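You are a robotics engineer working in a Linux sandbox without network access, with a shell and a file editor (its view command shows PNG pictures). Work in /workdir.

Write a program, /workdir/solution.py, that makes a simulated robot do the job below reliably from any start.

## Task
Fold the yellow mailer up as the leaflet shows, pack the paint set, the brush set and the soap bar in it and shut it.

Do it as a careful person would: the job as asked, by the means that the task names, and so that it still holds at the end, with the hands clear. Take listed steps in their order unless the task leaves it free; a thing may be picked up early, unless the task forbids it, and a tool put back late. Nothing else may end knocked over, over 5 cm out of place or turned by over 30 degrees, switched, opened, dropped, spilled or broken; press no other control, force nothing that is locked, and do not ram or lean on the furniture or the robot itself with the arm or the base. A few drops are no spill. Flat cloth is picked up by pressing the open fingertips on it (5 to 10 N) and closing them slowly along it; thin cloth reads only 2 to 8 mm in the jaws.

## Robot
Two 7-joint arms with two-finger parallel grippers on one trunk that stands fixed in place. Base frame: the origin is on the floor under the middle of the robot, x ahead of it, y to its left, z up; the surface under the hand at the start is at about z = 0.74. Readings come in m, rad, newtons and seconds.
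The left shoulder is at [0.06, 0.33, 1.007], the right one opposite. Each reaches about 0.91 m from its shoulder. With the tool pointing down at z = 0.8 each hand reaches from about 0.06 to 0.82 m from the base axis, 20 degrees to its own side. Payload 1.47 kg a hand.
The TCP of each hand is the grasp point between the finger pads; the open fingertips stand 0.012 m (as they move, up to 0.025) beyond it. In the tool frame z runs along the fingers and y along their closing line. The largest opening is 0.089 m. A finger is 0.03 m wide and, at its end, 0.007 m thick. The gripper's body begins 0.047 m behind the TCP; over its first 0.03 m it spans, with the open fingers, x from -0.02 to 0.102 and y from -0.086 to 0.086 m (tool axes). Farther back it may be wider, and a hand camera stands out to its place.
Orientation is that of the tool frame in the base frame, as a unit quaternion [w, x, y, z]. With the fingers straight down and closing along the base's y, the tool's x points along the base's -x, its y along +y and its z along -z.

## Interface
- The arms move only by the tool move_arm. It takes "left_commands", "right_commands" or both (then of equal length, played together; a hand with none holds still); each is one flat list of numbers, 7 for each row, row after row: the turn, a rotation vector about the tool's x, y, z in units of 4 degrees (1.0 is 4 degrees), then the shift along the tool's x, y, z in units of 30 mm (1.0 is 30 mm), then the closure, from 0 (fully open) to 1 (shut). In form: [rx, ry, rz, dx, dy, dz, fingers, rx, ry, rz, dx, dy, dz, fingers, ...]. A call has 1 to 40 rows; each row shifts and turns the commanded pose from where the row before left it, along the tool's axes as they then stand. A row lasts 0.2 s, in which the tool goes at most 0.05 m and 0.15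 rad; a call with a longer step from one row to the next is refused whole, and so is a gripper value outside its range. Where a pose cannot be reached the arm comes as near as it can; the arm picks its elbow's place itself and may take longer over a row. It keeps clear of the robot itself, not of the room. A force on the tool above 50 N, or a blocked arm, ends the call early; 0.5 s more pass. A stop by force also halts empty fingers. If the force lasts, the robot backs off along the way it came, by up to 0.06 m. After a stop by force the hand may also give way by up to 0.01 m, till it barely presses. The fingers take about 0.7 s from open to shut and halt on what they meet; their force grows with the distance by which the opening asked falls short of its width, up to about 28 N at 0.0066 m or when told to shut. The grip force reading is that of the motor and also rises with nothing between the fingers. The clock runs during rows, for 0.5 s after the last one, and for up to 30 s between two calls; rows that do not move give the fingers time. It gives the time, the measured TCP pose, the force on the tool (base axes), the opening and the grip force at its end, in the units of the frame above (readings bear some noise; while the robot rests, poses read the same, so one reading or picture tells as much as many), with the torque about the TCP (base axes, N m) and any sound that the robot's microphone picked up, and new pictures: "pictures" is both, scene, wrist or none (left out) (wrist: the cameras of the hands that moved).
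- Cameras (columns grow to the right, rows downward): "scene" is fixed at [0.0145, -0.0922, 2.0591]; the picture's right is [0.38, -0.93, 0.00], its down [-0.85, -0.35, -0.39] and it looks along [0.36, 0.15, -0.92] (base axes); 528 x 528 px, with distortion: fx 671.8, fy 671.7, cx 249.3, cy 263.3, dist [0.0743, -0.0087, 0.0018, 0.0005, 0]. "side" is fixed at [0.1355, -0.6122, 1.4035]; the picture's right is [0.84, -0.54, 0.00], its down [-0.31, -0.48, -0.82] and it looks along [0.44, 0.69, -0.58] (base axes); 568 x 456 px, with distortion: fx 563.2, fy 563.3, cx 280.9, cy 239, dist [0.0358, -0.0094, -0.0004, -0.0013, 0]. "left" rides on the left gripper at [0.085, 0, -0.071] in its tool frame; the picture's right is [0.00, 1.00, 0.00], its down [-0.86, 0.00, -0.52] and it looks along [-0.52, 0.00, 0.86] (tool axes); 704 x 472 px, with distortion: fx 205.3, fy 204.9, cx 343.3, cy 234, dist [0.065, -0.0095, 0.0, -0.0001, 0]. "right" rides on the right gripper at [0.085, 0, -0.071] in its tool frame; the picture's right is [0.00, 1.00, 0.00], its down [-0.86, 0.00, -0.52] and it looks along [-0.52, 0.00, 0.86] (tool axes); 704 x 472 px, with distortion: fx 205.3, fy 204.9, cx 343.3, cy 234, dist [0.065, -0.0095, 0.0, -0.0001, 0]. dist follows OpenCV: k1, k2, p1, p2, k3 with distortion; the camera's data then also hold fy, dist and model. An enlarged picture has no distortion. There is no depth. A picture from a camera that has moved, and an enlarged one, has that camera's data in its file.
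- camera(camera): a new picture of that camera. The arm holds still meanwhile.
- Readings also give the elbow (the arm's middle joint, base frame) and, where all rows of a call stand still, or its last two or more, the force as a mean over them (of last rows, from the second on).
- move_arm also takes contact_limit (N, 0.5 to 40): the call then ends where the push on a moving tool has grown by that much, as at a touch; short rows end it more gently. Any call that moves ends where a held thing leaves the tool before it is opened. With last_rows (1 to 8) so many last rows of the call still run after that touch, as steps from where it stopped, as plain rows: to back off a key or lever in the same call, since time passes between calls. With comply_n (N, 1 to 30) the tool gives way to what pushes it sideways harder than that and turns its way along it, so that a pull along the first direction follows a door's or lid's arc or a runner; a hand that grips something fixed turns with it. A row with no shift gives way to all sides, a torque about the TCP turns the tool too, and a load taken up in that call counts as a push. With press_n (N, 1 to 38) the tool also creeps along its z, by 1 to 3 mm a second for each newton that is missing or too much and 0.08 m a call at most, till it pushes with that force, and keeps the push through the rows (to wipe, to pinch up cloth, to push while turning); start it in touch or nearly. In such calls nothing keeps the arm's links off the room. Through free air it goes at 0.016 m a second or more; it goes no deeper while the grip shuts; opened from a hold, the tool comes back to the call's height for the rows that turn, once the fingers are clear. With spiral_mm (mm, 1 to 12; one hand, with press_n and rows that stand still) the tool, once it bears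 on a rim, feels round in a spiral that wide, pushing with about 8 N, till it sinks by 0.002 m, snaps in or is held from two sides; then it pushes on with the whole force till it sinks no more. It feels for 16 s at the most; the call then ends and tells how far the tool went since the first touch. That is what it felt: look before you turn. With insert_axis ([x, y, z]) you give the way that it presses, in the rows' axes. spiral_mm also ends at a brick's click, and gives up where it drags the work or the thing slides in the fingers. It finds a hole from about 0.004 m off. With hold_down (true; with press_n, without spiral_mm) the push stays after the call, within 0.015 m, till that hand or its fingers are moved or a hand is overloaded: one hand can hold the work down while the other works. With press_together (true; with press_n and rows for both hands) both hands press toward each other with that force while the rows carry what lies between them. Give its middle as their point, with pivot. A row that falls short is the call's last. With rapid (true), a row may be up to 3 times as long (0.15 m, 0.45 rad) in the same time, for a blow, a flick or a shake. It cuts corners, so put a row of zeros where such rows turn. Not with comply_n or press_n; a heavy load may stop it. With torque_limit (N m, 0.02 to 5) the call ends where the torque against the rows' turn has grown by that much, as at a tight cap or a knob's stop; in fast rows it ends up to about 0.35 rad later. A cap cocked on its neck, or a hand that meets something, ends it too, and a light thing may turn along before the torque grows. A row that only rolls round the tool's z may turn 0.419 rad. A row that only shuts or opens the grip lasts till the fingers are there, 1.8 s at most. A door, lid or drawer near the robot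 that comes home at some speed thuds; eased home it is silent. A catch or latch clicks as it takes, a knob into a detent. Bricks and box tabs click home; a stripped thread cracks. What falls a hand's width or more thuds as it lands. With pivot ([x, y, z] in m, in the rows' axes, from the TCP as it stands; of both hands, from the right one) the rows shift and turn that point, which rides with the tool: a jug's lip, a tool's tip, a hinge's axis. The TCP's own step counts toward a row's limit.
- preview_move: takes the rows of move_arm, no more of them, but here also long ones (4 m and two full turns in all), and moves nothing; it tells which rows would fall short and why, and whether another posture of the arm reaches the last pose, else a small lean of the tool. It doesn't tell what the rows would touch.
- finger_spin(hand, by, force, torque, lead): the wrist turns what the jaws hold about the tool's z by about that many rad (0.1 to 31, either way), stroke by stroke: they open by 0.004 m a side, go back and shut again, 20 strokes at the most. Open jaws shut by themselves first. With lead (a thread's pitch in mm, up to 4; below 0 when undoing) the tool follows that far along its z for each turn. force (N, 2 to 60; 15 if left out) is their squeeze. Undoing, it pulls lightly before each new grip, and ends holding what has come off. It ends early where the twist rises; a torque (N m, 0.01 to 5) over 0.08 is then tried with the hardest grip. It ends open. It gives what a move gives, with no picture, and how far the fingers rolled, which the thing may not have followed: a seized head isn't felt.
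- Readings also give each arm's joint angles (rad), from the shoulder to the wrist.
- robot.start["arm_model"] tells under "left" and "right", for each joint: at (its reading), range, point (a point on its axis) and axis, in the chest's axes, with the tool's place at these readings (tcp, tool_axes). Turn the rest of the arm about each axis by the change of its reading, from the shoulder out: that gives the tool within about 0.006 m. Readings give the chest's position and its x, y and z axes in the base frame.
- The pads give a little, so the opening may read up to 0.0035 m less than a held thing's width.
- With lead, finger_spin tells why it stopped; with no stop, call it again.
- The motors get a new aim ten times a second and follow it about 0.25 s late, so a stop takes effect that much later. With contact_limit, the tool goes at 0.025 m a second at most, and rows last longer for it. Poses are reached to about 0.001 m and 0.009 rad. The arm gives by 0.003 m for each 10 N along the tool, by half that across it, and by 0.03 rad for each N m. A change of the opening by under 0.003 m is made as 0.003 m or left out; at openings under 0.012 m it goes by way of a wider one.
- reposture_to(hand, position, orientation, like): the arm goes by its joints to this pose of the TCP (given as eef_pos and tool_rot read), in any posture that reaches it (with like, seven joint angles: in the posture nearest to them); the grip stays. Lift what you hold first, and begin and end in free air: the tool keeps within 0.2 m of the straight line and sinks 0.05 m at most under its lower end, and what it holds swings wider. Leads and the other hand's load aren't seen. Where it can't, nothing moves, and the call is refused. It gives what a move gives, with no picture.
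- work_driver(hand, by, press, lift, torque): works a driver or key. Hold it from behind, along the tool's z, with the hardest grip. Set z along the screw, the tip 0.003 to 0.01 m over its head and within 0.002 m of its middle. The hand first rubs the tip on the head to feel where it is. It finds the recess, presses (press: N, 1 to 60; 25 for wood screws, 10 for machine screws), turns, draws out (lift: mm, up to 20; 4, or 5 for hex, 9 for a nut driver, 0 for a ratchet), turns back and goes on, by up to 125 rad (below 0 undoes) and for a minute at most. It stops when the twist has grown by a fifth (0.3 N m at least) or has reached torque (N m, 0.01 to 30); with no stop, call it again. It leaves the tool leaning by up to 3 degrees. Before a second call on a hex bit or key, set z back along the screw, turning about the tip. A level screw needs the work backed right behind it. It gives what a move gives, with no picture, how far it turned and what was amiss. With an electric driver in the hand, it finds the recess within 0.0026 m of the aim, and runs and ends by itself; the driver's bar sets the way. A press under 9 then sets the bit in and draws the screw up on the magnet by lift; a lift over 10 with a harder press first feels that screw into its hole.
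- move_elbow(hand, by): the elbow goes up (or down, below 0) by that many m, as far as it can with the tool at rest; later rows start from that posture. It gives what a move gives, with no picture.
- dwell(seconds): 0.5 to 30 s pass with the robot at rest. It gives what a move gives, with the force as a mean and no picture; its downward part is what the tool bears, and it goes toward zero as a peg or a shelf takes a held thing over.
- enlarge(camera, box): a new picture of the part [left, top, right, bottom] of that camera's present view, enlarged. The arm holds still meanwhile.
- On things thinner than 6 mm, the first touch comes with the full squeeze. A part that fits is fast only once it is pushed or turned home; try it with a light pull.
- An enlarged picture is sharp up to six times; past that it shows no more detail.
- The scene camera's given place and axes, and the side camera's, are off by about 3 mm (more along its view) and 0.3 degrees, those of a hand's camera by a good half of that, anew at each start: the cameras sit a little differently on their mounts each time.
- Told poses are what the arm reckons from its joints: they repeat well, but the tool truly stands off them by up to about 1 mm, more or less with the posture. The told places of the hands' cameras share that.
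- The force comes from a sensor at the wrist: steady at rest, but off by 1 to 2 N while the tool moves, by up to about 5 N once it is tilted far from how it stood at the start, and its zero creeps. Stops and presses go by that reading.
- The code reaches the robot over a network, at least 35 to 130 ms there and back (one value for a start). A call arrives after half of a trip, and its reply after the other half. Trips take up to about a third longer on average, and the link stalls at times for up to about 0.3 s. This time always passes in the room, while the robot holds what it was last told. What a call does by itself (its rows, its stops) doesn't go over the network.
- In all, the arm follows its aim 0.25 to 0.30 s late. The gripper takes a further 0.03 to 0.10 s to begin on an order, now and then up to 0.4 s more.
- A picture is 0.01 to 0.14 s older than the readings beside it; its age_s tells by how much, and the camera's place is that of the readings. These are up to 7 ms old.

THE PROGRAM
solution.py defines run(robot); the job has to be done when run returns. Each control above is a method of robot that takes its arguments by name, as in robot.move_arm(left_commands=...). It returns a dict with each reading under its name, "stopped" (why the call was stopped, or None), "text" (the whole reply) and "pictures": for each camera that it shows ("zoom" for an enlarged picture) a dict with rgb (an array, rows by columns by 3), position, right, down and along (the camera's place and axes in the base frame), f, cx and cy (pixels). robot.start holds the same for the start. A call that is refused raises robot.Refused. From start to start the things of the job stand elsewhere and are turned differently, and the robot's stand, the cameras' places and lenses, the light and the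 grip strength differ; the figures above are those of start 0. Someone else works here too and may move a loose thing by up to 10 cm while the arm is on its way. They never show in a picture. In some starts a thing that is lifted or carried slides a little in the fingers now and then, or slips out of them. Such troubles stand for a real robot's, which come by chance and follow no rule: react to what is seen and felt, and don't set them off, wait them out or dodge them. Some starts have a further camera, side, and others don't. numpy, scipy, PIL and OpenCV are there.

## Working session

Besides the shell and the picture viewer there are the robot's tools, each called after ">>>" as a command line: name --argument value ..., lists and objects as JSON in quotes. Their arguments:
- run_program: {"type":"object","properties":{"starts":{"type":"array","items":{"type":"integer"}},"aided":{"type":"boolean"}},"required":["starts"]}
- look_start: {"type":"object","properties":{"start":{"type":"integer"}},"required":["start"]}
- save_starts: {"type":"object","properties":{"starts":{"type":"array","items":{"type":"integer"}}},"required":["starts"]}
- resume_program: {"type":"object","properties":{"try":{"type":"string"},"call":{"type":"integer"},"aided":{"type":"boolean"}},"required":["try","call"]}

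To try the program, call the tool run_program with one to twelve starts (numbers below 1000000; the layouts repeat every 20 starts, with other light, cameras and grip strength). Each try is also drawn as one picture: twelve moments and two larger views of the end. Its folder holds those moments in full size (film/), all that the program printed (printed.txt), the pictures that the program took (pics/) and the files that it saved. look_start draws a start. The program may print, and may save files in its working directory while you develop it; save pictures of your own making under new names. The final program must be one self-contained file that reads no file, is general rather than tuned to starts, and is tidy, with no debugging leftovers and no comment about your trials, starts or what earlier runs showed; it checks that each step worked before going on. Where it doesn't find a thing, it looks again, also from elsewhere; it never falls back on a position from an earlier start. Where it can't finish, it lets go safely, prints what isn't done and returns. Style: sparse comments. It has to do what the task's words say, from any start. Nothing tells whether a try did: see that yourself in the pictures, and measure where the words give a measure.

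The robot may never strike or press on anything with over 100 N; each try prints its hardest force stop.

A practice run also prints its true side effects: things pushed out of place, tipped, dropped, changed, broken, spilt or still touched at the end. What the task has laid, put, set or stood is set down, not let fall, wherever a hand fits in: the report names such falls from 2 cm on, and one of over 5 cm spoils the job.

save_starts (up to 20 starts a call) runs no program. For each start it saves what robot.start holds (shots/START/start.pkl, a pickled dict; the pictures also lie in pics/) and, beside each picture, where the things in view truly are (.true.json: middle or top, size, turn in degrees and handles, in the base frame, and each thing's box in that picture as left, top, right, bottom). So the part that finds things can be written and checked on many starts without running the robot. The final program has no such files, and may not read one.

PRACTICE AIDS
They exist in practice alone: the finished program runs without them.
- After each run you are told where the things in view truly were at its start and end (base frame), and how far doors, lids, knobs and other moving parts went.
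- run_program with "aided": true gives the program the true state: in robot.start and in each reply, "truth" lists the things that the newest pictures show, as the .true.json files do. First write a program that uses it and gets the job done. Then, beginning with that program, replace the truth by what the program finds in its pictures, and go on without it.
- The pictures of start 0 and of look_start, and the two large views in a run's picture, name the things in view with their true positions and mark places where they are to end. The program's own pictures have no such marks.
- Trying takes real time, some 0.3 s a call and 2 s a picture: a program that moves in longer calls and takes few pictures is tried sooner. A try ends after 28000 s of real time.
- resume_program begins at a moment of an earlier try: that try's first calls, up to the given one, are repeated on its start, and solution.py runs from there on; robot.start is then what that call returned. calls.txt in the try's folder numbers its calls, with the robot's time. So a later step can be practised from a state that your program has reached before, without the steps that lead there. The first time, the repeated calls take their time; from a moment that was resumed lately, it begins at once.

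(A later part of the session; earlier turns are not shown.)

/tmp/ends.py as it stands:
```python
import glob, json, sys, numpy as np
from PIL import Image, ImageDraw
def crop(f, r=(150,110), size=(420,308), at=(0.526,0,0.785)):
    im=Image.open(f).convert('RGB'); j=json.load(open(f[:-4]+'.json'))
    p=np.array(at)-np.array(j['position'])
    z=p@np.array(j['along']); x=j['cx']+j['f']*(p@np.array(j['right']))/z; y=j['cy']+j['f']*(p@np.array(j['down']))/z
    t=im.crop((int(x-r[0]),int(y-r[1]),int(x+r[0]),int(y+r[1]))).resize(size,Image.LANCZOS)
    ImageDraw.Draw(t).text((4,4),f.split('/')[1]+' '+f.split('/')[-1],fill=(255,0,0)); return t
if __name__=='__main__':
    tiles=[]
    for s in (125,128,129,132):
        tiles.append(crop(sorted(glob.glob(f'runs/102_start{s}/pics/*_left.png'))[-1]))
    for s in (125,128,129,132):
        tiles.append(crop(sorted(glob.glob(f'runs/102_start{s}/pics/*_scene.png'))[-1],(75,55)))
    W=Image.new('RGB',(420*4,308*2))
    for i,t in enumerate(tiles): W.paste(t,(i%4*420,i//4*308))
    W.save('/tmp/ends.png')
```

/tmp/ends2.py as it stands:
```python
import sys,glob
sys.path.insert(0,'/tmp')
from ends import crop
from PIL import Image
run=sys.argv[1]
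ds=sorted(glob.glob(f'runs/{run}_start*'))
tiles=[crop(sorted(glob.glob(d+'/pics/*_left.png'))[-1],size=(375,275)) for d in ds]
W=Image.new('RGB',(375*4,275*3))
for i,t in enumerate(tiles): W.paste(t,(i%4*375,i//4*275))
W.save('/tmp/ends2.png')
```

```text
truly, at the end (base frame, m): yellow mailer middle [0.523, 0.001, 0.741], turned -89.0 degrees; paint set middle [0.523, 0.018, 0.752], turned -179.0 degrees; yellow mailer inside top [0.527, 0.001, 0.743], turned -89.0 degrees; brush set middle [0.51, 0.0, 0.769], turned 91.0 degrees; soap bar middle [0.515, -0.048, 0.752], turned 1.0 degrees; yellow mailer left wall top middle [0.521, 0.091, 0.804], turned to 93.1 degrees (shut 90.0, open 0.0); yellow mailer right wall top middle [0.525, -0.089, 0.804], turned to 93.0 degrees (shut 90.0, open 0.0); yellow mailer left front ear middle [0.486, 0.09, 0.772], turned to 89.5 degrees (shut 90.0, open 0.0); yellow mailer right front ear middle [0.49, -0.09, 0.772], turned to 89.5 degrees (shut 90.0, open 0.0); yellow mailer left outer wall middle [0.521, 0.094, 0.773], turned to 89.6 degrees (shut 90.0, open 0.0); yellow mailer right outer wall middle [0.525, -0.093, 0.773], turned to 89.6 degrees (shut 90.0, open 0.0); yellow mailer left lid wing middle [0.521, 0.083, 0.779], turned to 89.0 degrees (shut 90.0, open 0.0); yellow mailer left inner wall middle [0.521, 0.087, 0.773], turned to 86.3 degrees (shut 90.0, open 0.0); yellow mailer right lid wing middle [0.524, -0.081, 0.779], turned to 89.0 degrees (shut 90.0, open 0.0); yellow mailer right inner wall middle [0.524, -0.085, 0.773], turned to 86.4 degrees (shut 90.0, open 0.0); yellow mailer left back ear middle [0.554, 0.092, 0.771], turned to 89.6 degrees (shut 90.0, open 0.0)
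truly, parts that move: yellow mailer front wall turns from 90 (shut) to 0 (open) degrees: 0 at the start, 0 to 134.2 on the way, 89.2 at the end; yellow mailer right front ear turns from 90 (shut) to 0 (open) degrees: -0 at the start, -0.1 to 149.4 on the way, 89.5 at the end; yellow mailer right outer wall turns from 90 (shut) to 0 (open) degrees: 0 at the start, 0 to 93.4 on the way, 89.6 at the end; yellow mailer left back ear turns from 90 (shut) to 0 (open) degrees: 0 at the start, -1.4 to 152.4 on the way, 89.6 at the end; yellow mailer right wall top turns from 90 (shut) to 0 (open) degrees: 0 at the start, -0.1 to 98 on the way, 93 at the end; yellow mailer left inner wall turns from 90 (shut) to 0 (open) degrees: 0 at the start, 0 to 108.8 on the way, 86.3 at the end; yellow mailer left wall top turns from 90 (shut) to 0 (open) degrees: 0 at the start, -0.1 to 98.4 on the way, 93.1 at the end; yellow mailer left lid wing turns from 90 (shut) to 0 (open) degrees: 0 at the start, -0.2 to 93.3 on the way, 89 at the end
The mailer is packed and shut.

start 174: the program ran to its end; ended at 869 s after 414 calls; force stops 0; side effects: none; picture: runs/109_start174/film.png
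truly, at the start (base frame, m): yellow mailer middle [0.505, -0.097, 0.741], turned -102.0 degrees; paint set middle [0.479, 0.232, 0.749], turned -24.0 degrees; yellow mailer inside top [0.508, -0.098, 0.743], turned -102.0 degrees; brush set middle [0.543, -0.395, 0.748], turned -138.0 degrees; soap bar middle [0.65, 0.273, 0.749], turned 123.0 degrees; yellow mailer right front ear middle [0.39, -0.192, 0.741], turned to -0.0 degrees (shut 90.0, open 0.0); yellow mailer right wall top middle [0.471, -0.253, 0.741], turned to 0.0 degrees (shut 90.0, open 0.0); yellow mailer right outer wall middle [0.478, -0.219, 0.741], turned to 0.0 degrees (shut 90.0, open 0.0); yellow mailer right inner wall middle [0.464, -0.287, 0.741], turned to 0.0 degrees (shut 90.0, open 0.0); yellow mailer left front ear middle [0.44, 0.037, 0.741], turned to -0.0 degrees (shut 90.0, open 0.0); yellow mailer left inner wall middle [0.545, 0.093, 0.741], turned to 0.0 degrees (shut 90.0, open 0.0); yellow mailer left wall top middle [0.538, 0.06, 0.741], turned to 0.0 degrees (shut 90.0, open 0.0); yellow mailer front wall middle [0.414, -0.077, 0.741], turned to 0.0 degrees (shut 90.0, open 0.0); yellow mailer right back ear middle [0.57, -0.231, 0.741], turned to 0.0 degrees (shut 90.0, open 0.0); yellow mailer left outer wall middle [0.531, 0.025, 0.741], turned to 0.0 degrees (shut 90.0, open 0.0); yellow mailer back wall middle [0.596, -0.116, 0.741], turned to -0.0 degrees (shut 90.0, open 0.0)
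truly, at the end (base frame, m): yellow mailer middle [0.525, -0.004, 0.741], turned -89.0 degrees; paint set middle [0.526, 0.013, 0.752], turned -178.0 degrees; yellow mailer inside top [0.529, -0.004, 0.743], turned -89.0 degrees; brush set middle [0.514, -0.01, 0.769], turned 91.0 degrees; soap bar middle [0.521, -0.056, 0.752], turned 1.0 degrees; yellow mailer right wall top middle [0.527, -0.094, 0.804], turned to 92.9 degrees (shut 90.0, open 0.0); yellow mailer left wall top middle [0.523, 0.086, 0.804], turned to 92.9 degrees (shut 90.0, open 0.0); yellow mailer right front ear middle [0.493, -0.095, 0.772], turned to 89.5 degrees (shut 90.0, open 0.0); yellow mailer left front ear middle [0.489, 0.085, 0.772], turned to 89.5 degrees (shut 90.0, open 0.0); yellow mailer right outer wall middle [0.527, -0.098, 0.773], turned to 89.6 degrees (shut 90.0, open 0.0); yellow mailer left outer wall middle [0.523, 0.089, 0.773], turned to 89.6 degrees (shut 90.0, open 0.0); yellow mailer right lid wing middle [0.527, -0.087, 0.779], turned to 89.0 degrees (shut 90.0, open 0.0); yellow mailer right inner wall middle [0.527, -0.091, 0.773], turned to 86.5 degrees (shut 90.0, open 0.0); yellow mailer left lid wing middle [0.524, 0.078, 0.779], turned to 89.0 degrees (shut 90.0, open 0.0); yellow mailer left inner wall middle [0.523, 0.082, 0.773], turned to 86.4 degrees (shut 90.0, open 0.0); yellow mailer right back ear middle [0.56, -0.094, 0.771], turned to 89.6 degrees (shut 90.0, open 0.0)
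truly, parts that move: yellow mailer right front ear turns from 90 (shut) to 0 (open) degrees: -0 at the start, -0.5 to 149.6 on the way, 89.5 at the end; yellow mailer right wall top turns from 90 (shut) to 0 (open) degrees: 0 at the start, -0.1 to 98.1 on the way, 92.9 at the end; yellow mailer right outer wall turns from 90 (shut) to 0 (open) degrees: 0 at the start, 0 to 92.9 on the way, 89.6 at the end; yellow mailer right inner wall turns from 90 (shut) to 0 (open) degrees: 0 at the start, 0 to 109.2 on the way, 86.5 at the end; yellow mailer left front ear turns from 90 (shut) to 0 (open) degrees: -0 at the start, -0.2 to 148.1 on the way, 89.5 at the end; yellow mailer left inner wall turns from 90 (shut) to 0 (open) degrees: 0 at the start, 0 to 108.9 on the way, 86.4 at the end; yellow mailer left wall top turns from 90 (shut) to 0 (open) degrees: 0 at the start, 0 to 98.3 on the way, 92.9 at the end; yellow mailer front wall turns from 90 (shut) to 0 (open) degrees: 0 at the start, 0 to 134.2 on the way, 89.2 at the end
The mailer is packed and shut.

start 176: the program ran to its end; ended at 847 s after 389 calls; force stops 0; side effects: none; picture: runs/109_start176/film.png
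truly, at the start (base frame, m): yellow mailer middle [0.392, 0.094, 0.741], turned -99.0 degrees; paint set middle [0.55, 0.302, 0.749], turned 77.0 degrees; yellow mailer inside top [0.396, 0.093, 0.743], turned -99.0 degrees; brush set middle [0.417, -0.283, 0.748], turned -87.0 degrees; soap bar middle [0.521, 0.431, 0.749], turned -153.0 degrees; yellow mailer right back ear middle [0.464, -0.037, 0.741], turned to 0.0 degrees (shut 90.0, open 0.0); yellow mailer right inner wall middle [0.361, -0.098, 0.741], turned to 0.0 degrees (shut 90.0, open 0.0); yellow mailer right wall top middle [0.367, -0.064, 0.741], turned to 0.0 degrees (shut 90.0, open 0.0); yellow mailer right outer wall middle [0.372, -0.029, 0.741], turned to 0.0 degrees (shut 90.0, open 0.0); yellow mailer right lid wing middle [0.558, -0.04, 0.741], turned to 0.0 degrees (shut 90.0, open 0.0); yellow mailer left inner wall middle [0.423, 0.286, 0.741], turned to 0.0 degrees (shut 90.0, open 0.0); yellow mailer left wall top middle [0.418, 0.252, 0.741], turned to 0.0 degrees (shut 90.0, open 0.0); yellow mailer left outer wall middle [0.412, 0.217, 0.741], turned to 0.0 degrees (shut 90.0, open 0.0); yellow mailer back wall middle [0.484, 0.079, 0.741], turned to -0.0 degrees (shut 90.0, open 0.0); yellow mailer left front ear middle [0.32, 0.224, 0.741], turned to -0.0 degrees (shut 90.0, open 0.0); yellow mailer right front ear middle [0.283, -0.007, 0.741], turned to -0.0 degrees (shut 90.0, open 0.0)
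truly, at the end (base frame, m): yellow mailer middle [0.526, -0.001, 0.741], turned -90.0 degrees; paint set middle [0.525, 0.016, 0.752], turned -180.0 degrees; yellow mailer inside top [0.53, -0.001, 0.743], turned -90.0 degrees; brush set middle [0.513, -0.004, 0.769], turned 90.0 degrees; soap bar middle [0.517, -0.052, 0.752], turned -1.0 degrees; yellow mailer right wall top middle [0.526, -0.092, 0.804], turned to 93.0 degrees (shut 90.0, open 0.0); yellow mailer left wall top middle [0.526, 0.089, 0.804], turned to 92.8 degrees (shut 90.0, open 0.0); yellow mailer right front ear middle [0.491, -0.091, 0.772], turned to 89.5 degrees (shut 90.0, open 0.0); yellow mailer left front ear middle [0.491, 0.089, 0.772], turned to 89.5 degrees (shut 90.0, open 0.0); yellow mailer right outer wall middle [0.526, -0.095, 0.773], turned to 89.6 degrees (shut 90.0, open 0.0); yellow mailer left outer wall middle [0.526, 0.092, 0.773], turned to 89.6 degrees (shut 90.0, open 0.0); yellow mailer right lid wing middle [0.526, -0.084, 0.779], turned to 89.0 degrees (shut 90.0, open 0.0); yellow mailer right inner wall middle [0.526, -0.088, 0.773], turned to 86.3 degrees (shut 90.0, open 0.0); yellow mailer left lid wing middle [0.526, 0.081, 0.779], turned to 89.0 degrees (shut 90.0, open 0.0); yellow mailer left inner wall middle [0.526, 0.085, 0.773], turned to 86.5 degrees (shut 90.0, open 0.0); yellow mailer right back ear middle [0.559, -0.091, 0.771], turned to 89.6 degrees (shut 90.0, open 0.0)
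truly, parts that move: yellow mailer right back ear turns from 90 (shut) to 0 (open) degrees: 0 at the start, -1.2 to 152.7 on the way, 89.6 at the end; yellow mailer right inner wall turns from 90 (shut) to 0 (open) degrees: 0 at the start, 0 to 109.2 on the way, 86.3 at the end; yellow mailer right wall top turns from 90 (shut) to 0 (open) degrees: 0 at the start, 0 to 98.3 on the way, 93 at the end; yellow mailer right outer wall turns from 90 (shut) to 0 (open) degrees: 0 at the start, 0 to 92.8 on the way, 89.6 at the end; yellow mailer right lid wing turns from 90 (shut) to 0 (open) degrees: 0 at the start, -0.2 to 94 on the way, 89 at the end; yellow mailer left inner wall turns from 90 (shut) to 0 (open) degrees: 0 at the start, 0 to 108.8 on the way, 86.5 at the end; yellow mailer left wall top turns from 90 (shut) to 0 (open) degrees: 0 at the start, -0.1 to 98.4 on the way, 92.8 at the end; yellow mailer left outer wall turns from 90 (shut) to 0 (open) degrees: 0 at the start, 0 to 90.4 on the way, 89.6 at the end
The mailer is packed and shut.

start 177: the program ran to its end; ended at 951 s after 454 calls; force stops 0; side effects: none; picture: runs/109_start177/film.png
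truly, at the start (base frame, m): yellow mailer middle [0.474, 0.013, 0.741], turned -60.0 degrees; paint set middle [0.462, 0.258, 0.749], turned 58.0 degrees; yellow mailer inside top [0.477, 0.015, 0.743], turned -60.0 degrees; brush set middle [0.459, -0.476, 0.748], turned -21.0 degrees; soap bar middle [0.602, 0.367, 0.749], turned 167.0 degrees; yellow mailer right front ear middle [0.453, -0.135, 0.741], turned to -0.0 degrees (shut 90.0, open 0.0); yellow mailer right inner wall middle [0.571, -0.155, 0.741], turned to 0.0 degrees (shut 90.0, open 0.0); yellow mailer right wall top middle [0.554, -0.125, 0.741], turned to 0.0 degrees (shut 90.0, open 0.0); yellow mailer right outer wall middle [0.536, -0.095, 0.741], turned to 0.0 degrees (shut 90.0, open 0.0); yellow mailer front wall middle [0.393, -0.034, 0.741], turned to 0.0 degrees (shut 90.0, open 0.0); yellow mailer left inner wall middle [0.376, 0.181, 0.741], turned to 0.0 degrees (shut 90.0, open 0.0); yellow mailer right back ear middle [0.612, -0.043, 0.741], turned to 0.0 degrees (shut 90.0, open 0.0); yellow mailer left wall top middle [0.394, 0.151, 0.741], turned to 0.0 degrees (shut 90.0, open 0.0); yellow mailer left outer wall middle [0.411, 0.121, 0.741], turned to 0.0 degrees (shut 90.0, open 0.0); yellow mailer left back ear middle [0.494, 0.16, 0.741], turned to 0.0 degrees (shut 90.0, open 0.0); yellow mailer left front ear middle [0.336, 0.068, 0.741], turned to -0.0 degrees (shut 90.0, open 0.0)
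truly, at the end (base frame, m): yellow mailer middle [0.522, -0.003, 0.741], turned -89.0 degrees; paint set middle [0.518, 0.014, 0.752], turned -179.0 degrees; yellow mailer inside top [0.526, -0.003, 0.743], turned -89.0 degrees; brush set middle [0.51, -0.005, 0.769], turned -89.0 degrees; soap bar middle [0.517, -0.053, 0.752], turned 1.0 degrees; yellow mailer right wall top middle [0.523, -0.093, 0.804], turned to 92.8 degrees (shut 90.0, open 0.0); yellow mailer left wall top middle [0.52, 0.087, 0.804], turned to 93.1 degrees (shut 90.0, open 0.0); yellow mailer right front ear middle [0.489, -0.094, 0.772], turned to 89.5 degrees (shut 90.0, open 0.0); yellow mailer left front ear middle [0.486, 0.086, 0.772], turned to 89.5 degrees (shut 90.0, open 0.0); yellow mailer right outer wall middle [0.523, -0.097, 0.773], turned to 89.6 degrees (shut 90.0, open 0.0); yellow mailer left outer wall middle [0.52, 0.09, 0.773], turned to 89.6 degrees (shut 90.0, open 0.0); yellow mailer right lid wing middle [0.523, -0.086, 0.779], turned to 89.0 degrees (shut 90.0, open 0.0); yellow mailer right inner wall middle [0.523, -0.09, 0.773], turned to 86.5 degrees (shut 90.0, open 0.0); yellow mailer left lid wing middle [0.521, 0.079, 0.779], turned to 89.0 degrees (shut 90.0, open 0.0); yellow mailer left inner wall middle [0.52, 0.083, 0.773], turned to 86.3 degrees (shut 90.0, open 0.0); yellow mailer right back ear middle [0.556, -0.093, 0.771], turned to 89.6 degrees (shut 90.0, open 0.0)
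truly, parts that move: yellow mailer right front ear turns from 90 (shut) to 0 (open) degrees: -0 at the start, -0.4 to 150.5 on the way, 89.5 at the end; yellow mailer right inner wall turns from 90 (shut) to 0 (open) degrees: 0 at the start, 0 to 109 on the way, 86.5 at the end; yellow mailer right wall top turns from 90 (shut) to 0 (open) degrees: 0 at the start, -0.1 to 98.3 on the way, 92.8 at the end; yellow mailer right outer wall turns from 90 (shut) to 0 (open) degrees: 0 at the start, 0 to 92.5 on the way, 89.6 at the end; yellow mailer front wall turns from 90 (shut) to 0 (open) degrees: 0 at the start, 0 to 134.4 on the way, 89.2 at the end; yellow mailer left inner wall turns from 90 (shut) to 0 (open) degrees: 0 at the start, 0 to 109.4 on the way, 86.3 at the end; yellow mailer right back ear turns from 90 (shut) to 0 (open) degrees: 0 at the start, -1.2 to 151.2 on the way, 89.6 at the end; yellow mailer left wall top turns from 90 (shut) to 0 (open) degrees: 0 at the start, -0.1 to 98.4 on the way, 93.1 at the end
The mailer is packed and shut.

start 179: the program ran to its end; ended at 868 s after 401 calls; force stops 0; side effects: none; picture: runs/109_start179/film.png
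truly, at the start (base frame, m): yellow mailer middle [0.563, 0.087, 0.741], turned -78.0 degrees; paint set middle [0.6, 0.406, 0.749], turned 152.0 degrees; yellow mailer inside top [0.567, 0.088, 0.743], turned -78.0 degrees; brush set middle [0.631, -0.227, 0.748], turned 127.0 degrees; soap bar middle [0.825, 0.364, 0.749], turned -159.0 degrees; yellow mailer left inner wall middle [0.523, 0.277, 0.741], turned to 0.0 degrees (shut 90.0, open 0.0); yellow mailer left wall top middle [0.53, 0.244, 0.741], turned to 0.0 degrees (shut 90.0, open 0.0); yellow mailer left front ear middle [0.449, 0.184, 0.741], turned to -0.0 degrees (shut 90.0, open 0.0); yellow mailer left outer wall middle [0.537, 0.21, 0.741], turned to 0.0 degrees (shut 90.0, open 0.0); yellow mailer left back ear middle [0.629, 0.221, 0.741], turned to 0.0 degrees (shut 90.0, open 0.0); yellow mailer right front ear middle [0.497, -0.046, 0.741], turned to -0.0 degrees (shut 90.0, open 0.0); yellow mailer front wall middle [0.472, 0.069, 0.741], turned to 0.0 degrees (shut 90.0, open 0.0); yellow mailer right wall top middle [0.595, -0.069, 0.741], turned to 0.0 degrees (shut 90.0, open 0.0); yellow mailer right inner wall middle [0.602, -0.103, 0.741], turned to 0.0 degrees (shut 90.0, open 0.0); yellow mailer right outer wall middle [0.588, -0.035, 0.741], turned to 0.0 degrees (shut 90.0, open 0.0); yellow mailer back wall middle [0.654, 0.106, 0.741], turned to -0.0 degrees (shut 90.0, open 0.0)
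truly, at the end (base frame, m): yellow mailer middle [0.524, 0.0, 0.741], turned -89.0 degrees; paint set middle [0.526, 0.018, 0.752], turned 2.0 degrees; brush set middle [0.512, -0.001, 0.769], turned 91.0 degrees; soap bar middle [0.519, -0.05, 0.752], turned 1.0 degrees; yellow mailer left wall top middle [0.523, 0.09, 0.804], turned to 92.9 degrees (shut 90.0, open 0.0); yellow mailer right wall top middle [0.526, -0.09, 0.804], turned to 92.9 degrees (shut 90.0, open 0.0); yellow mailer right front ear middle [0.492, -0.091, 0.772], turned to 89.5 degrees (shut 90.0, open 0.0); yellow mailer left front ear middle [0.488, 0.089, 0.772], turned to 89.5 degrees (shut 90.0, open 0.0); yellow mailer left outer wall middle [0.523, 0.093, 0.773], turned to 89.6 degrees (shut 90.0, open 0.0); yellow mailer right outer wall middle [0.526, -0.094, 0.773], turned to 89.6 degrees (shut 90.0, open 0.0); yellow mailer left lid wing middle [0.523, 0.082, 0.779], turned to 89.0 degrees (shut 90.0, open 0.0); yellow mailer right lid wing middle [0.526, -0.082, 0.779], turned to 89.0 degrees (shut 90.0, open 0.0); yellow mailer left inner wall middle [0.523, 0.086, 0.773], turned to 86.5 degrees (shut 90.0, open 0.0); yellow mailer right inner wall middle [0.526, -0.086, 0.773], turned to 86.5 degrees (shut 90.0, open 0.0); yellow mailer left back ear middle [0.556, 0.091, 0.771], turned to 89.6 degrees (shut 90.0, open 0.0); yellow mailer right back ear middle [0.559, -0.09, 0.771], turned to 89.6 degrees (shut 90.0, open 0.0)
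truly, parts that move: yellow mailer left inner wall turns from 90 (shut) to 0 (open) degrees: 0 at the start, 0 to 108.5 on the way, 86.5 at the end; yellow mailer left wall top turns from 90 (shut) to 0 (open) degrees: 0 at the start, 0 to 98.4 on the way, 92.9 at the end; yellow mailer left front ear turns from 90 (shut) to 0 (open) degrees: -0 at the start, -0.6 to 149.6 on the way, 89.5 at the end; yellow mailer left outer wall turns from 90 (shut) to 0 (open) degrees: 0 at the start, 0 to 90.4 on the way, 89.6 at the end; yellow mailer left back ear turns from 90 (shut) to 0 (open) degrees: 0 at the start, -1.2 to 151.9 on the way, 89.6 at the end; yellow mailer right front ear turns from 90 (shut) to 0 (open) degrees: -0 at the start, -0.6 to 149.1 on the way, 89.5 at the end; yellow mailer front wall turns from 90 (shut) to 0 (open) degrees: 0 at the start, 0 to 134.6 on the way, 89.2 at the end; yellow mailer right wall top turns from 90 (shut) to 0 (open) degrees: 0 at the start, 0 to 98.2 on the way, 92.9 at the end
The mailer is packed and shut.

start 181: the program ran to its end; ended at 916 s after 442 calls; force stops 0; side effects: none; picture: runs/109_start181/film.png
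truly, at the start (base frame, m): yellow mailer middle [0.512, -0.016, 0.741], turned -117.0 degrees; paint set middle [0.595, 0.305, 0.749], turned 62.0 degrees; yellow mailer inside top [0.515, -0.018, 0.743], turned -117.0 degrees; brush set middle [0.532, -0.291, 0.748], turned -118.0 degrees; soap bar middle [0.406, 0.406, 0.749], turned 18.0 degrees; yellow mailer left front ear middle [0.482, 0.13, 0.741], turned to -0.0 degrees (shut 90.0, open 0.0); yellow mailer right outer wall middle [0.455, -0.128, 0.741], turned to 0.0 degrees (shut 90.0, open 0.0); yellow mailer right wall top middle [0.44, -0.159, 0.741], turned to 0.0 degrees (shut 90.0, open 0.0); yellow mailer right front ear middle [0.377, -0.08, 0.741], turned to -0.0 degrees (shut 90.0, open 0.0); yellow mailer left inner wall middle [0.599, 0.158, 0.741], turned to 0.0 degrees (shut 90.0, open 0.0); yellow mailer left wall top middle [0.583, 0.127, 0.741], turned to 0.0 degrees (shut 90.0, open 0.0); yellow mailer right inner wall middle [0.424, -0.189, 0.741], turned to 0.0 degrees (shut 90.0, open 0.0); yellow mailer right back ear middle [0.541, -0.162, 0.741], turned to 0.0 degrees (shut 90.0, open 0.0); yellow mailer left outer wall middle [0.568, 0.096, 0.741], turned to 0.0 degrees (shut 90.0, open 0.0); yellow mailer front wall middle [0.429, 0.026, 0.741], turned to 0.0 degrees (shut 90.0, open 0.0); yellow mailer back wall middle [0.595, -0.058, 0.741], turned to -0.0 degrees (shut 90.0, open 0.0)
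truly, at the end (base frame, m): yellow mailer middle [0.525, 0.0, 0.741], turned -89.0 degrees; paint set middle [0.528, 0.018, 0.752], turned -179.0 degrees; yellow mailer inside top [0.529, 0.0, 0.743], turned -89.0 degrees; brush set middle [0.512, -0.003, 0.769], turned 91.0 degrees; soap bar middle [0.52, -0.051, 0.752], turned -179.0 degrees; yellow mailer right wall top middle [0.526, -0.091, 0.804], turned to 92.8 degrees (shut 90.0, open 0.0); yellow mailer left wall top middle [0.524, 0.09, 0.804], turned to 93.0 degrees (shut 90.0, open 0.0); yellow mailer right front ear middle [0.492, -0.091, 0.772], turned to 89.5 degrees (shut 90.0, open 0.0); yellow mailer left front ear middle [0.49, 0.089, 0.772], turned to 89.5 degrees (shut 90.0, open 0.0); yellow mailer right outer wall middle [0.526, -0.094, 0.773], turned to 89.6 degrees (shut 90.0, open 0.0); yellow mailer left outer wall middle [0.524, 0.093, 0.773], turned to 89.6 degrees (shut 90.0, open 0.0); yellow mailer right lid wing middle [0.526, -0.083, 0.779], turned to 89.0 degrees (shut 90.0, open 0.0); yellow mailer right inner wall middle [0.526, -0.087, 0.773], turned to 86.6 degrees (shut 90.0, open 0.0); yellow mailer left lid wing middle [0.525, 0.082, 0.779], turned to 89.0 degrees (shut 90.0, open 0.0); yellow mailer left inner wall middle [0.524, 0.086, 0.773], turned to 86.4 degrees (shut 90.0, open 0.0); yellow mailer left back ear middle [0.558, 0.09, 0.771], turned to 89.6 degrees (shut 90.0, open 0.0)
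truly, parts that move: yellow mailer left front ear turns from 90 (shut) to 0 (open) degrees: -0 at the start, -0.3 to 148.2 on the way, 89.5 at the end; yellow mailer right outer wall turns from 90 (shut) to 0 (open) degrees: 0 at the start, 0 to 93.2 on the way, 89.6 at the end; yellow mailer right wall top turns from 90 (shut) to 0 (open) degrees: 0 at the start, -0.1 to 98.1 on the way, 92.8 at the end; yellow mailer right front ear turns from 90 (shut) to 0 (open) degrees: -0 at the start, -0.3 to 149.7 on the way, 89.5 at the end; yellow mailer left inner wall turns from 90 (shut) to 0 (open) degrees: 0 at the start, 0 to 109.5 on the way, 86.4 at the end; yellow mailer left wall top turns from 90 (shut) to 0 (open) degrees: 0 at the start, -0.1 to 98.5 on the way, 93 at the end; yellow mailer right inner wall turns from 90 (shut) to 0 (open) degrees: 0 at the start, 0 to 109.5 on the way, 86.6 at the end; yellow mailer right back ear turns from 90 (shut) to 0 (open) degrees: 0 at the start, -1.2 to 150.5 on the way, 89.6 at the end
The mailer is packed and shut.

start 187: the program ran to its end; ended at 797 s after 387 calls; force stops 0; side effects: none; picture: runs/109_start187/film.png
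truly, at the start (base frame, m): yellow mailer middle [0.434, 0.061, 0.741], turned -92.0 degrees; paint set middle [0.402, 0.424, 0.749], turned -21.0 degrees; yellow mailer inside top [0.438, 0.061, 0.743], turned -92.0 degrees; brush set middle [0.354, -0.272, 0.748], turned -60.0 degrees; soap bar middle [0.509, 0.372, 0.749], turned -100.0 degrees; yellow mailer right outer wall middle [0.428, -0.064, 0.741], turned to 0.0 degrees (shut 90.0, open 0.0); yellow mailer right wall top middle [0.427, -0.098, 0.741], turned to 0.0 degrees (shut 90.0, open 0.0); yellow mailer right back ear middle [0.52, -0.06, 0.741], turned to 0.0 degrees (shut 90.0, open 0.0); yellow mailer right inner wall middle [0.426, -0.133, 0.741], turned to 0.0 degrees (shut 90.0, open 0.0); yellow mailer right front ear middle [0.337, -0.052, 0.741], turned to -0.0 degrees (shut 90.0, open 0.0); yellow mailer back wall middle [0.527, 0.057, 0.741], turned to -0.0 degrees (shut 90.0, open 0.0); yellow mailer right lid wing middle [0.615, -0.052, 0.741], turned to 0.0 degrees (shut 90.0, open 0.0); yellow mailer front wall middle [0.341, 0.065, 0.741], turned to 0.0 degrees (shut 90.0, open 0.0); yellow mailer lid middle [0.618, 0.054, 0.741], turned to -0.0 degrees (shut 90.0, open 0.0); yellow mailer left inner wall middle [0.442, 0.255, 0.741], turned to 0.0 degrees (shut 90.0, open 0.0); yellow mailer left back ear middle [0.53, 0.175, 0.741], turned to 0.0 degrees (shut 90.0, open 0.0)
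truly, at the end (base frame, m): yellow mailer middle [0.524, -0.001, 0.741], turned -89.0 degrees; paint set middle [0.523, 0.015, 0.752], turned -180.0 degrees; yellow mailer inside top [0.528, -0.001, 0.743], turned -89.0 degrees; brush set middle [0.511, -0.006, 0.769], turned -90.0 degrees; soap bar middle [0.519, -0.053, 0.752], turned 1.0 degrees; yellow mailer left wall top middle [0.523, 0.089, 0.804], turned to 93.0 degrees (shut 90.0, open 0.0); yellow mailer right wall top middle [0.525, -0.091, 0.804], turned to 92.9 degrees (shut 90.0, open 0.0); yellow mailer left front ear middle [0.488, 0.089, 0.772], turned to 89.5 degrees (shut 90.0, open 0.0); yellow mailer left outer wall middle [0.523, 0.092, 0.773], turned to 89.6 degrees (shut 90.0, open 0.0); yellow mailer right outer wall middle [0.525, -0.095, 0.773], turned to 89.6 degrees (shut 90.0, open 0.0); yellow mailer left lid wing middle [0.523, 0.081, 0.779], turned to 89.0 degrees (shut 90.0, open 0.0); yellow mailer right lid wing middle [0.525, -0.084, 0.779], turned to 89.0 degrees (shut 90.0, open 0.0); yellow mailer left inner wall middle [0.523, 0.085, 0.773], turned to 86.3 degrees (shut 90.0, open 0.0); yellow mailer right inner wall middle [0.525, -0.088, 0.773], turned to 86.4 degrees (shut 90.0, open 0.0); yellow mailer left back ear middle [0.556, 0.089, 0.771], turned to 89.6 degrees (shut 90.0, open 0.0); yellow mailer right back ear middle [0.558, -0.091, 0.771], turned to 89.6 degrees (shut 90.0, open 0.0)
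truly, parts that move: yellow mailer right outer wall turns from 90 (shut) to 0 (open) degrees: 0 at the start, 0 to 93.5 on the way, 89.6 at the end; yellow mailer right wall top turns from 90 (shut) to 0 (open) degrees: 0 at the start, 0 to 98.2 on the way, 92.9 at the end; yellow mailer right back ear turns from 90 (shut) to 0 (open) degrees: 0 at the start, -1.2 to 151.5 on the way, 89.6 at the end; yellow mailer right inner wall turns from 90 (shut) to 0 (open) degrees: 0 at the start, 0 to 109.2 on the way, 86.4 at the end; yellow mailer right front ear turns from 90 (shut) to 0 (open) degrees: -0 at the start, -0.1 to 148.1 on the way, 89.5 at the end; yellow mailer back wall turns from 90 (shut) to 0 (open) degrees: -0 at the start, -0.2 to 136.1 on the way, 91.1 at the end; yellow mailer right lid wing turns from 90 (shut) to 0 (open) degrees: 0 at the start, 0 to 94 on the way, 89 at the end; yellow mailer front wall turns from 90 (shut) to 0 (open) degrees: 0 at the start, 0 to 133.7 on the way, 89.2 at the end
The mailer is packed and shut.
```

```bash
cd /workdir; python3 /tmp/ends2.py 109; python3 - <<'E'
import sys,glob
sys.path.insert(0,'/tmp')
from ends import crop
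from PIL import Image
fs=sorted(glob.glob('/workdir/runs/109_start168/pics/*_scene.png'))[-12:]
W=Image.new('RGB',(300*6,230*2))
for i,f in enumerate(fs): W.paste(crop(f.replace('/workdir/',''),(70,54),(300,230)),(i%6*300,i//6*230))
W.save('/tmp/s168.png')
E
cat runs/109_*/printed.txt | sort | uniq -c; cmp solution.py /tmp/final_109.py && echo same
```

```text
     12 The mailer is packed and shut.
same
```

View /tmp/s168.png

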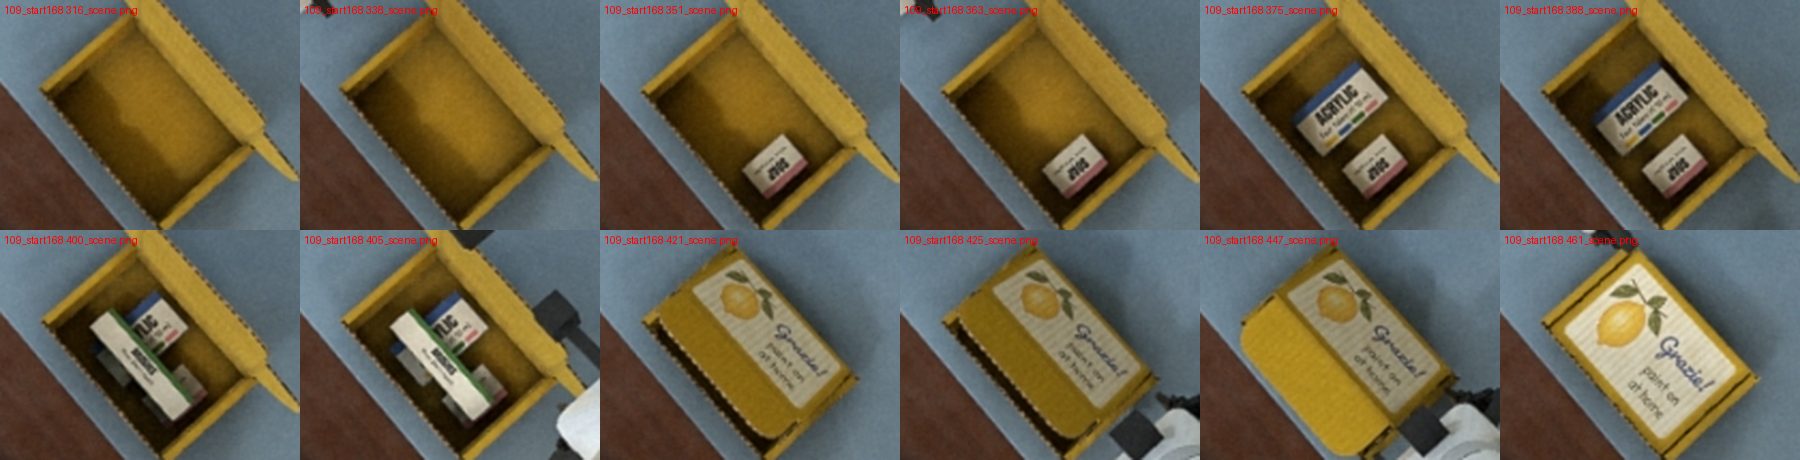

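View /tmp/ends2.png

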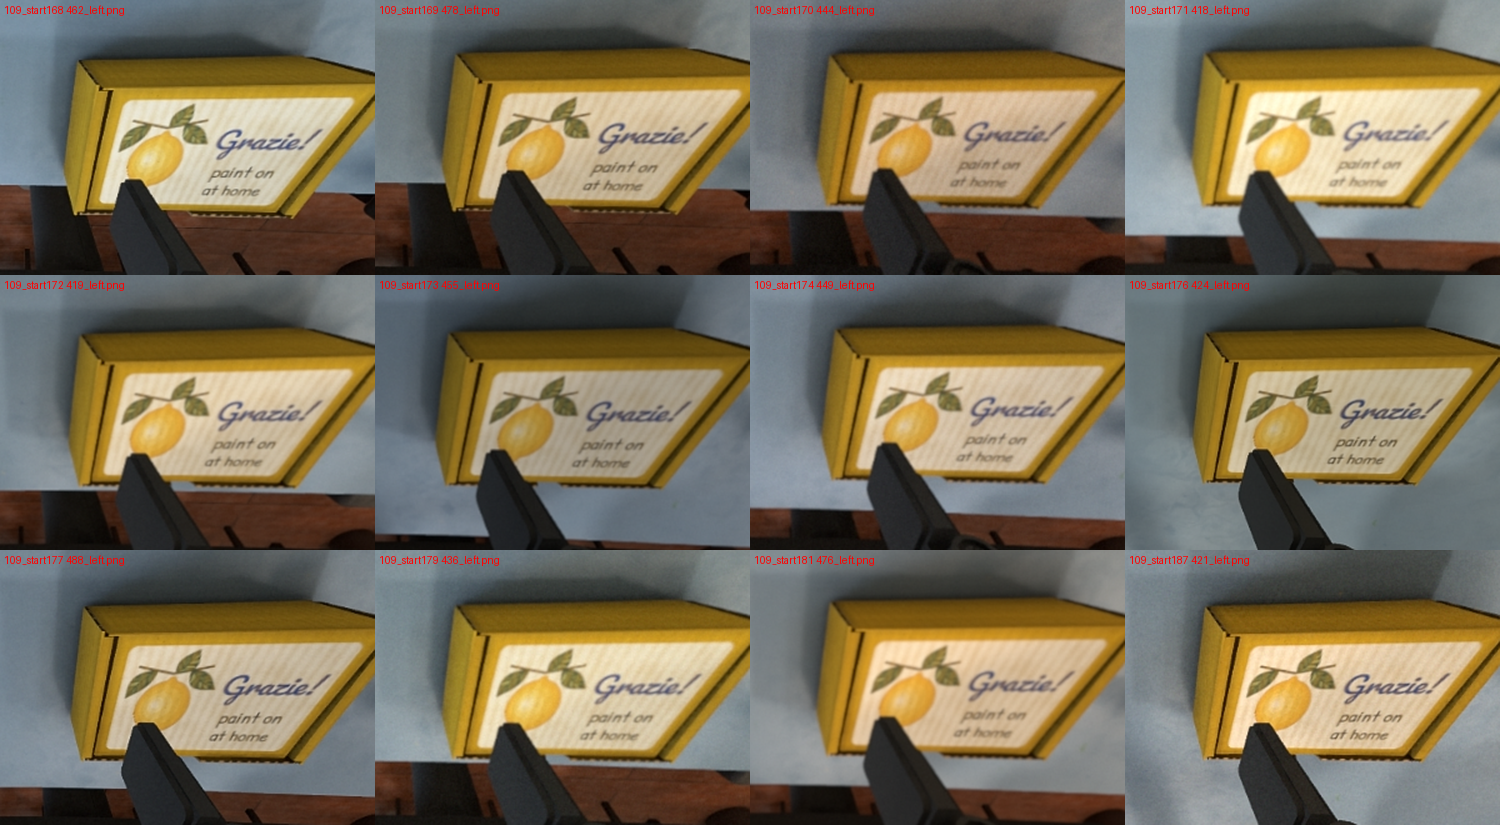

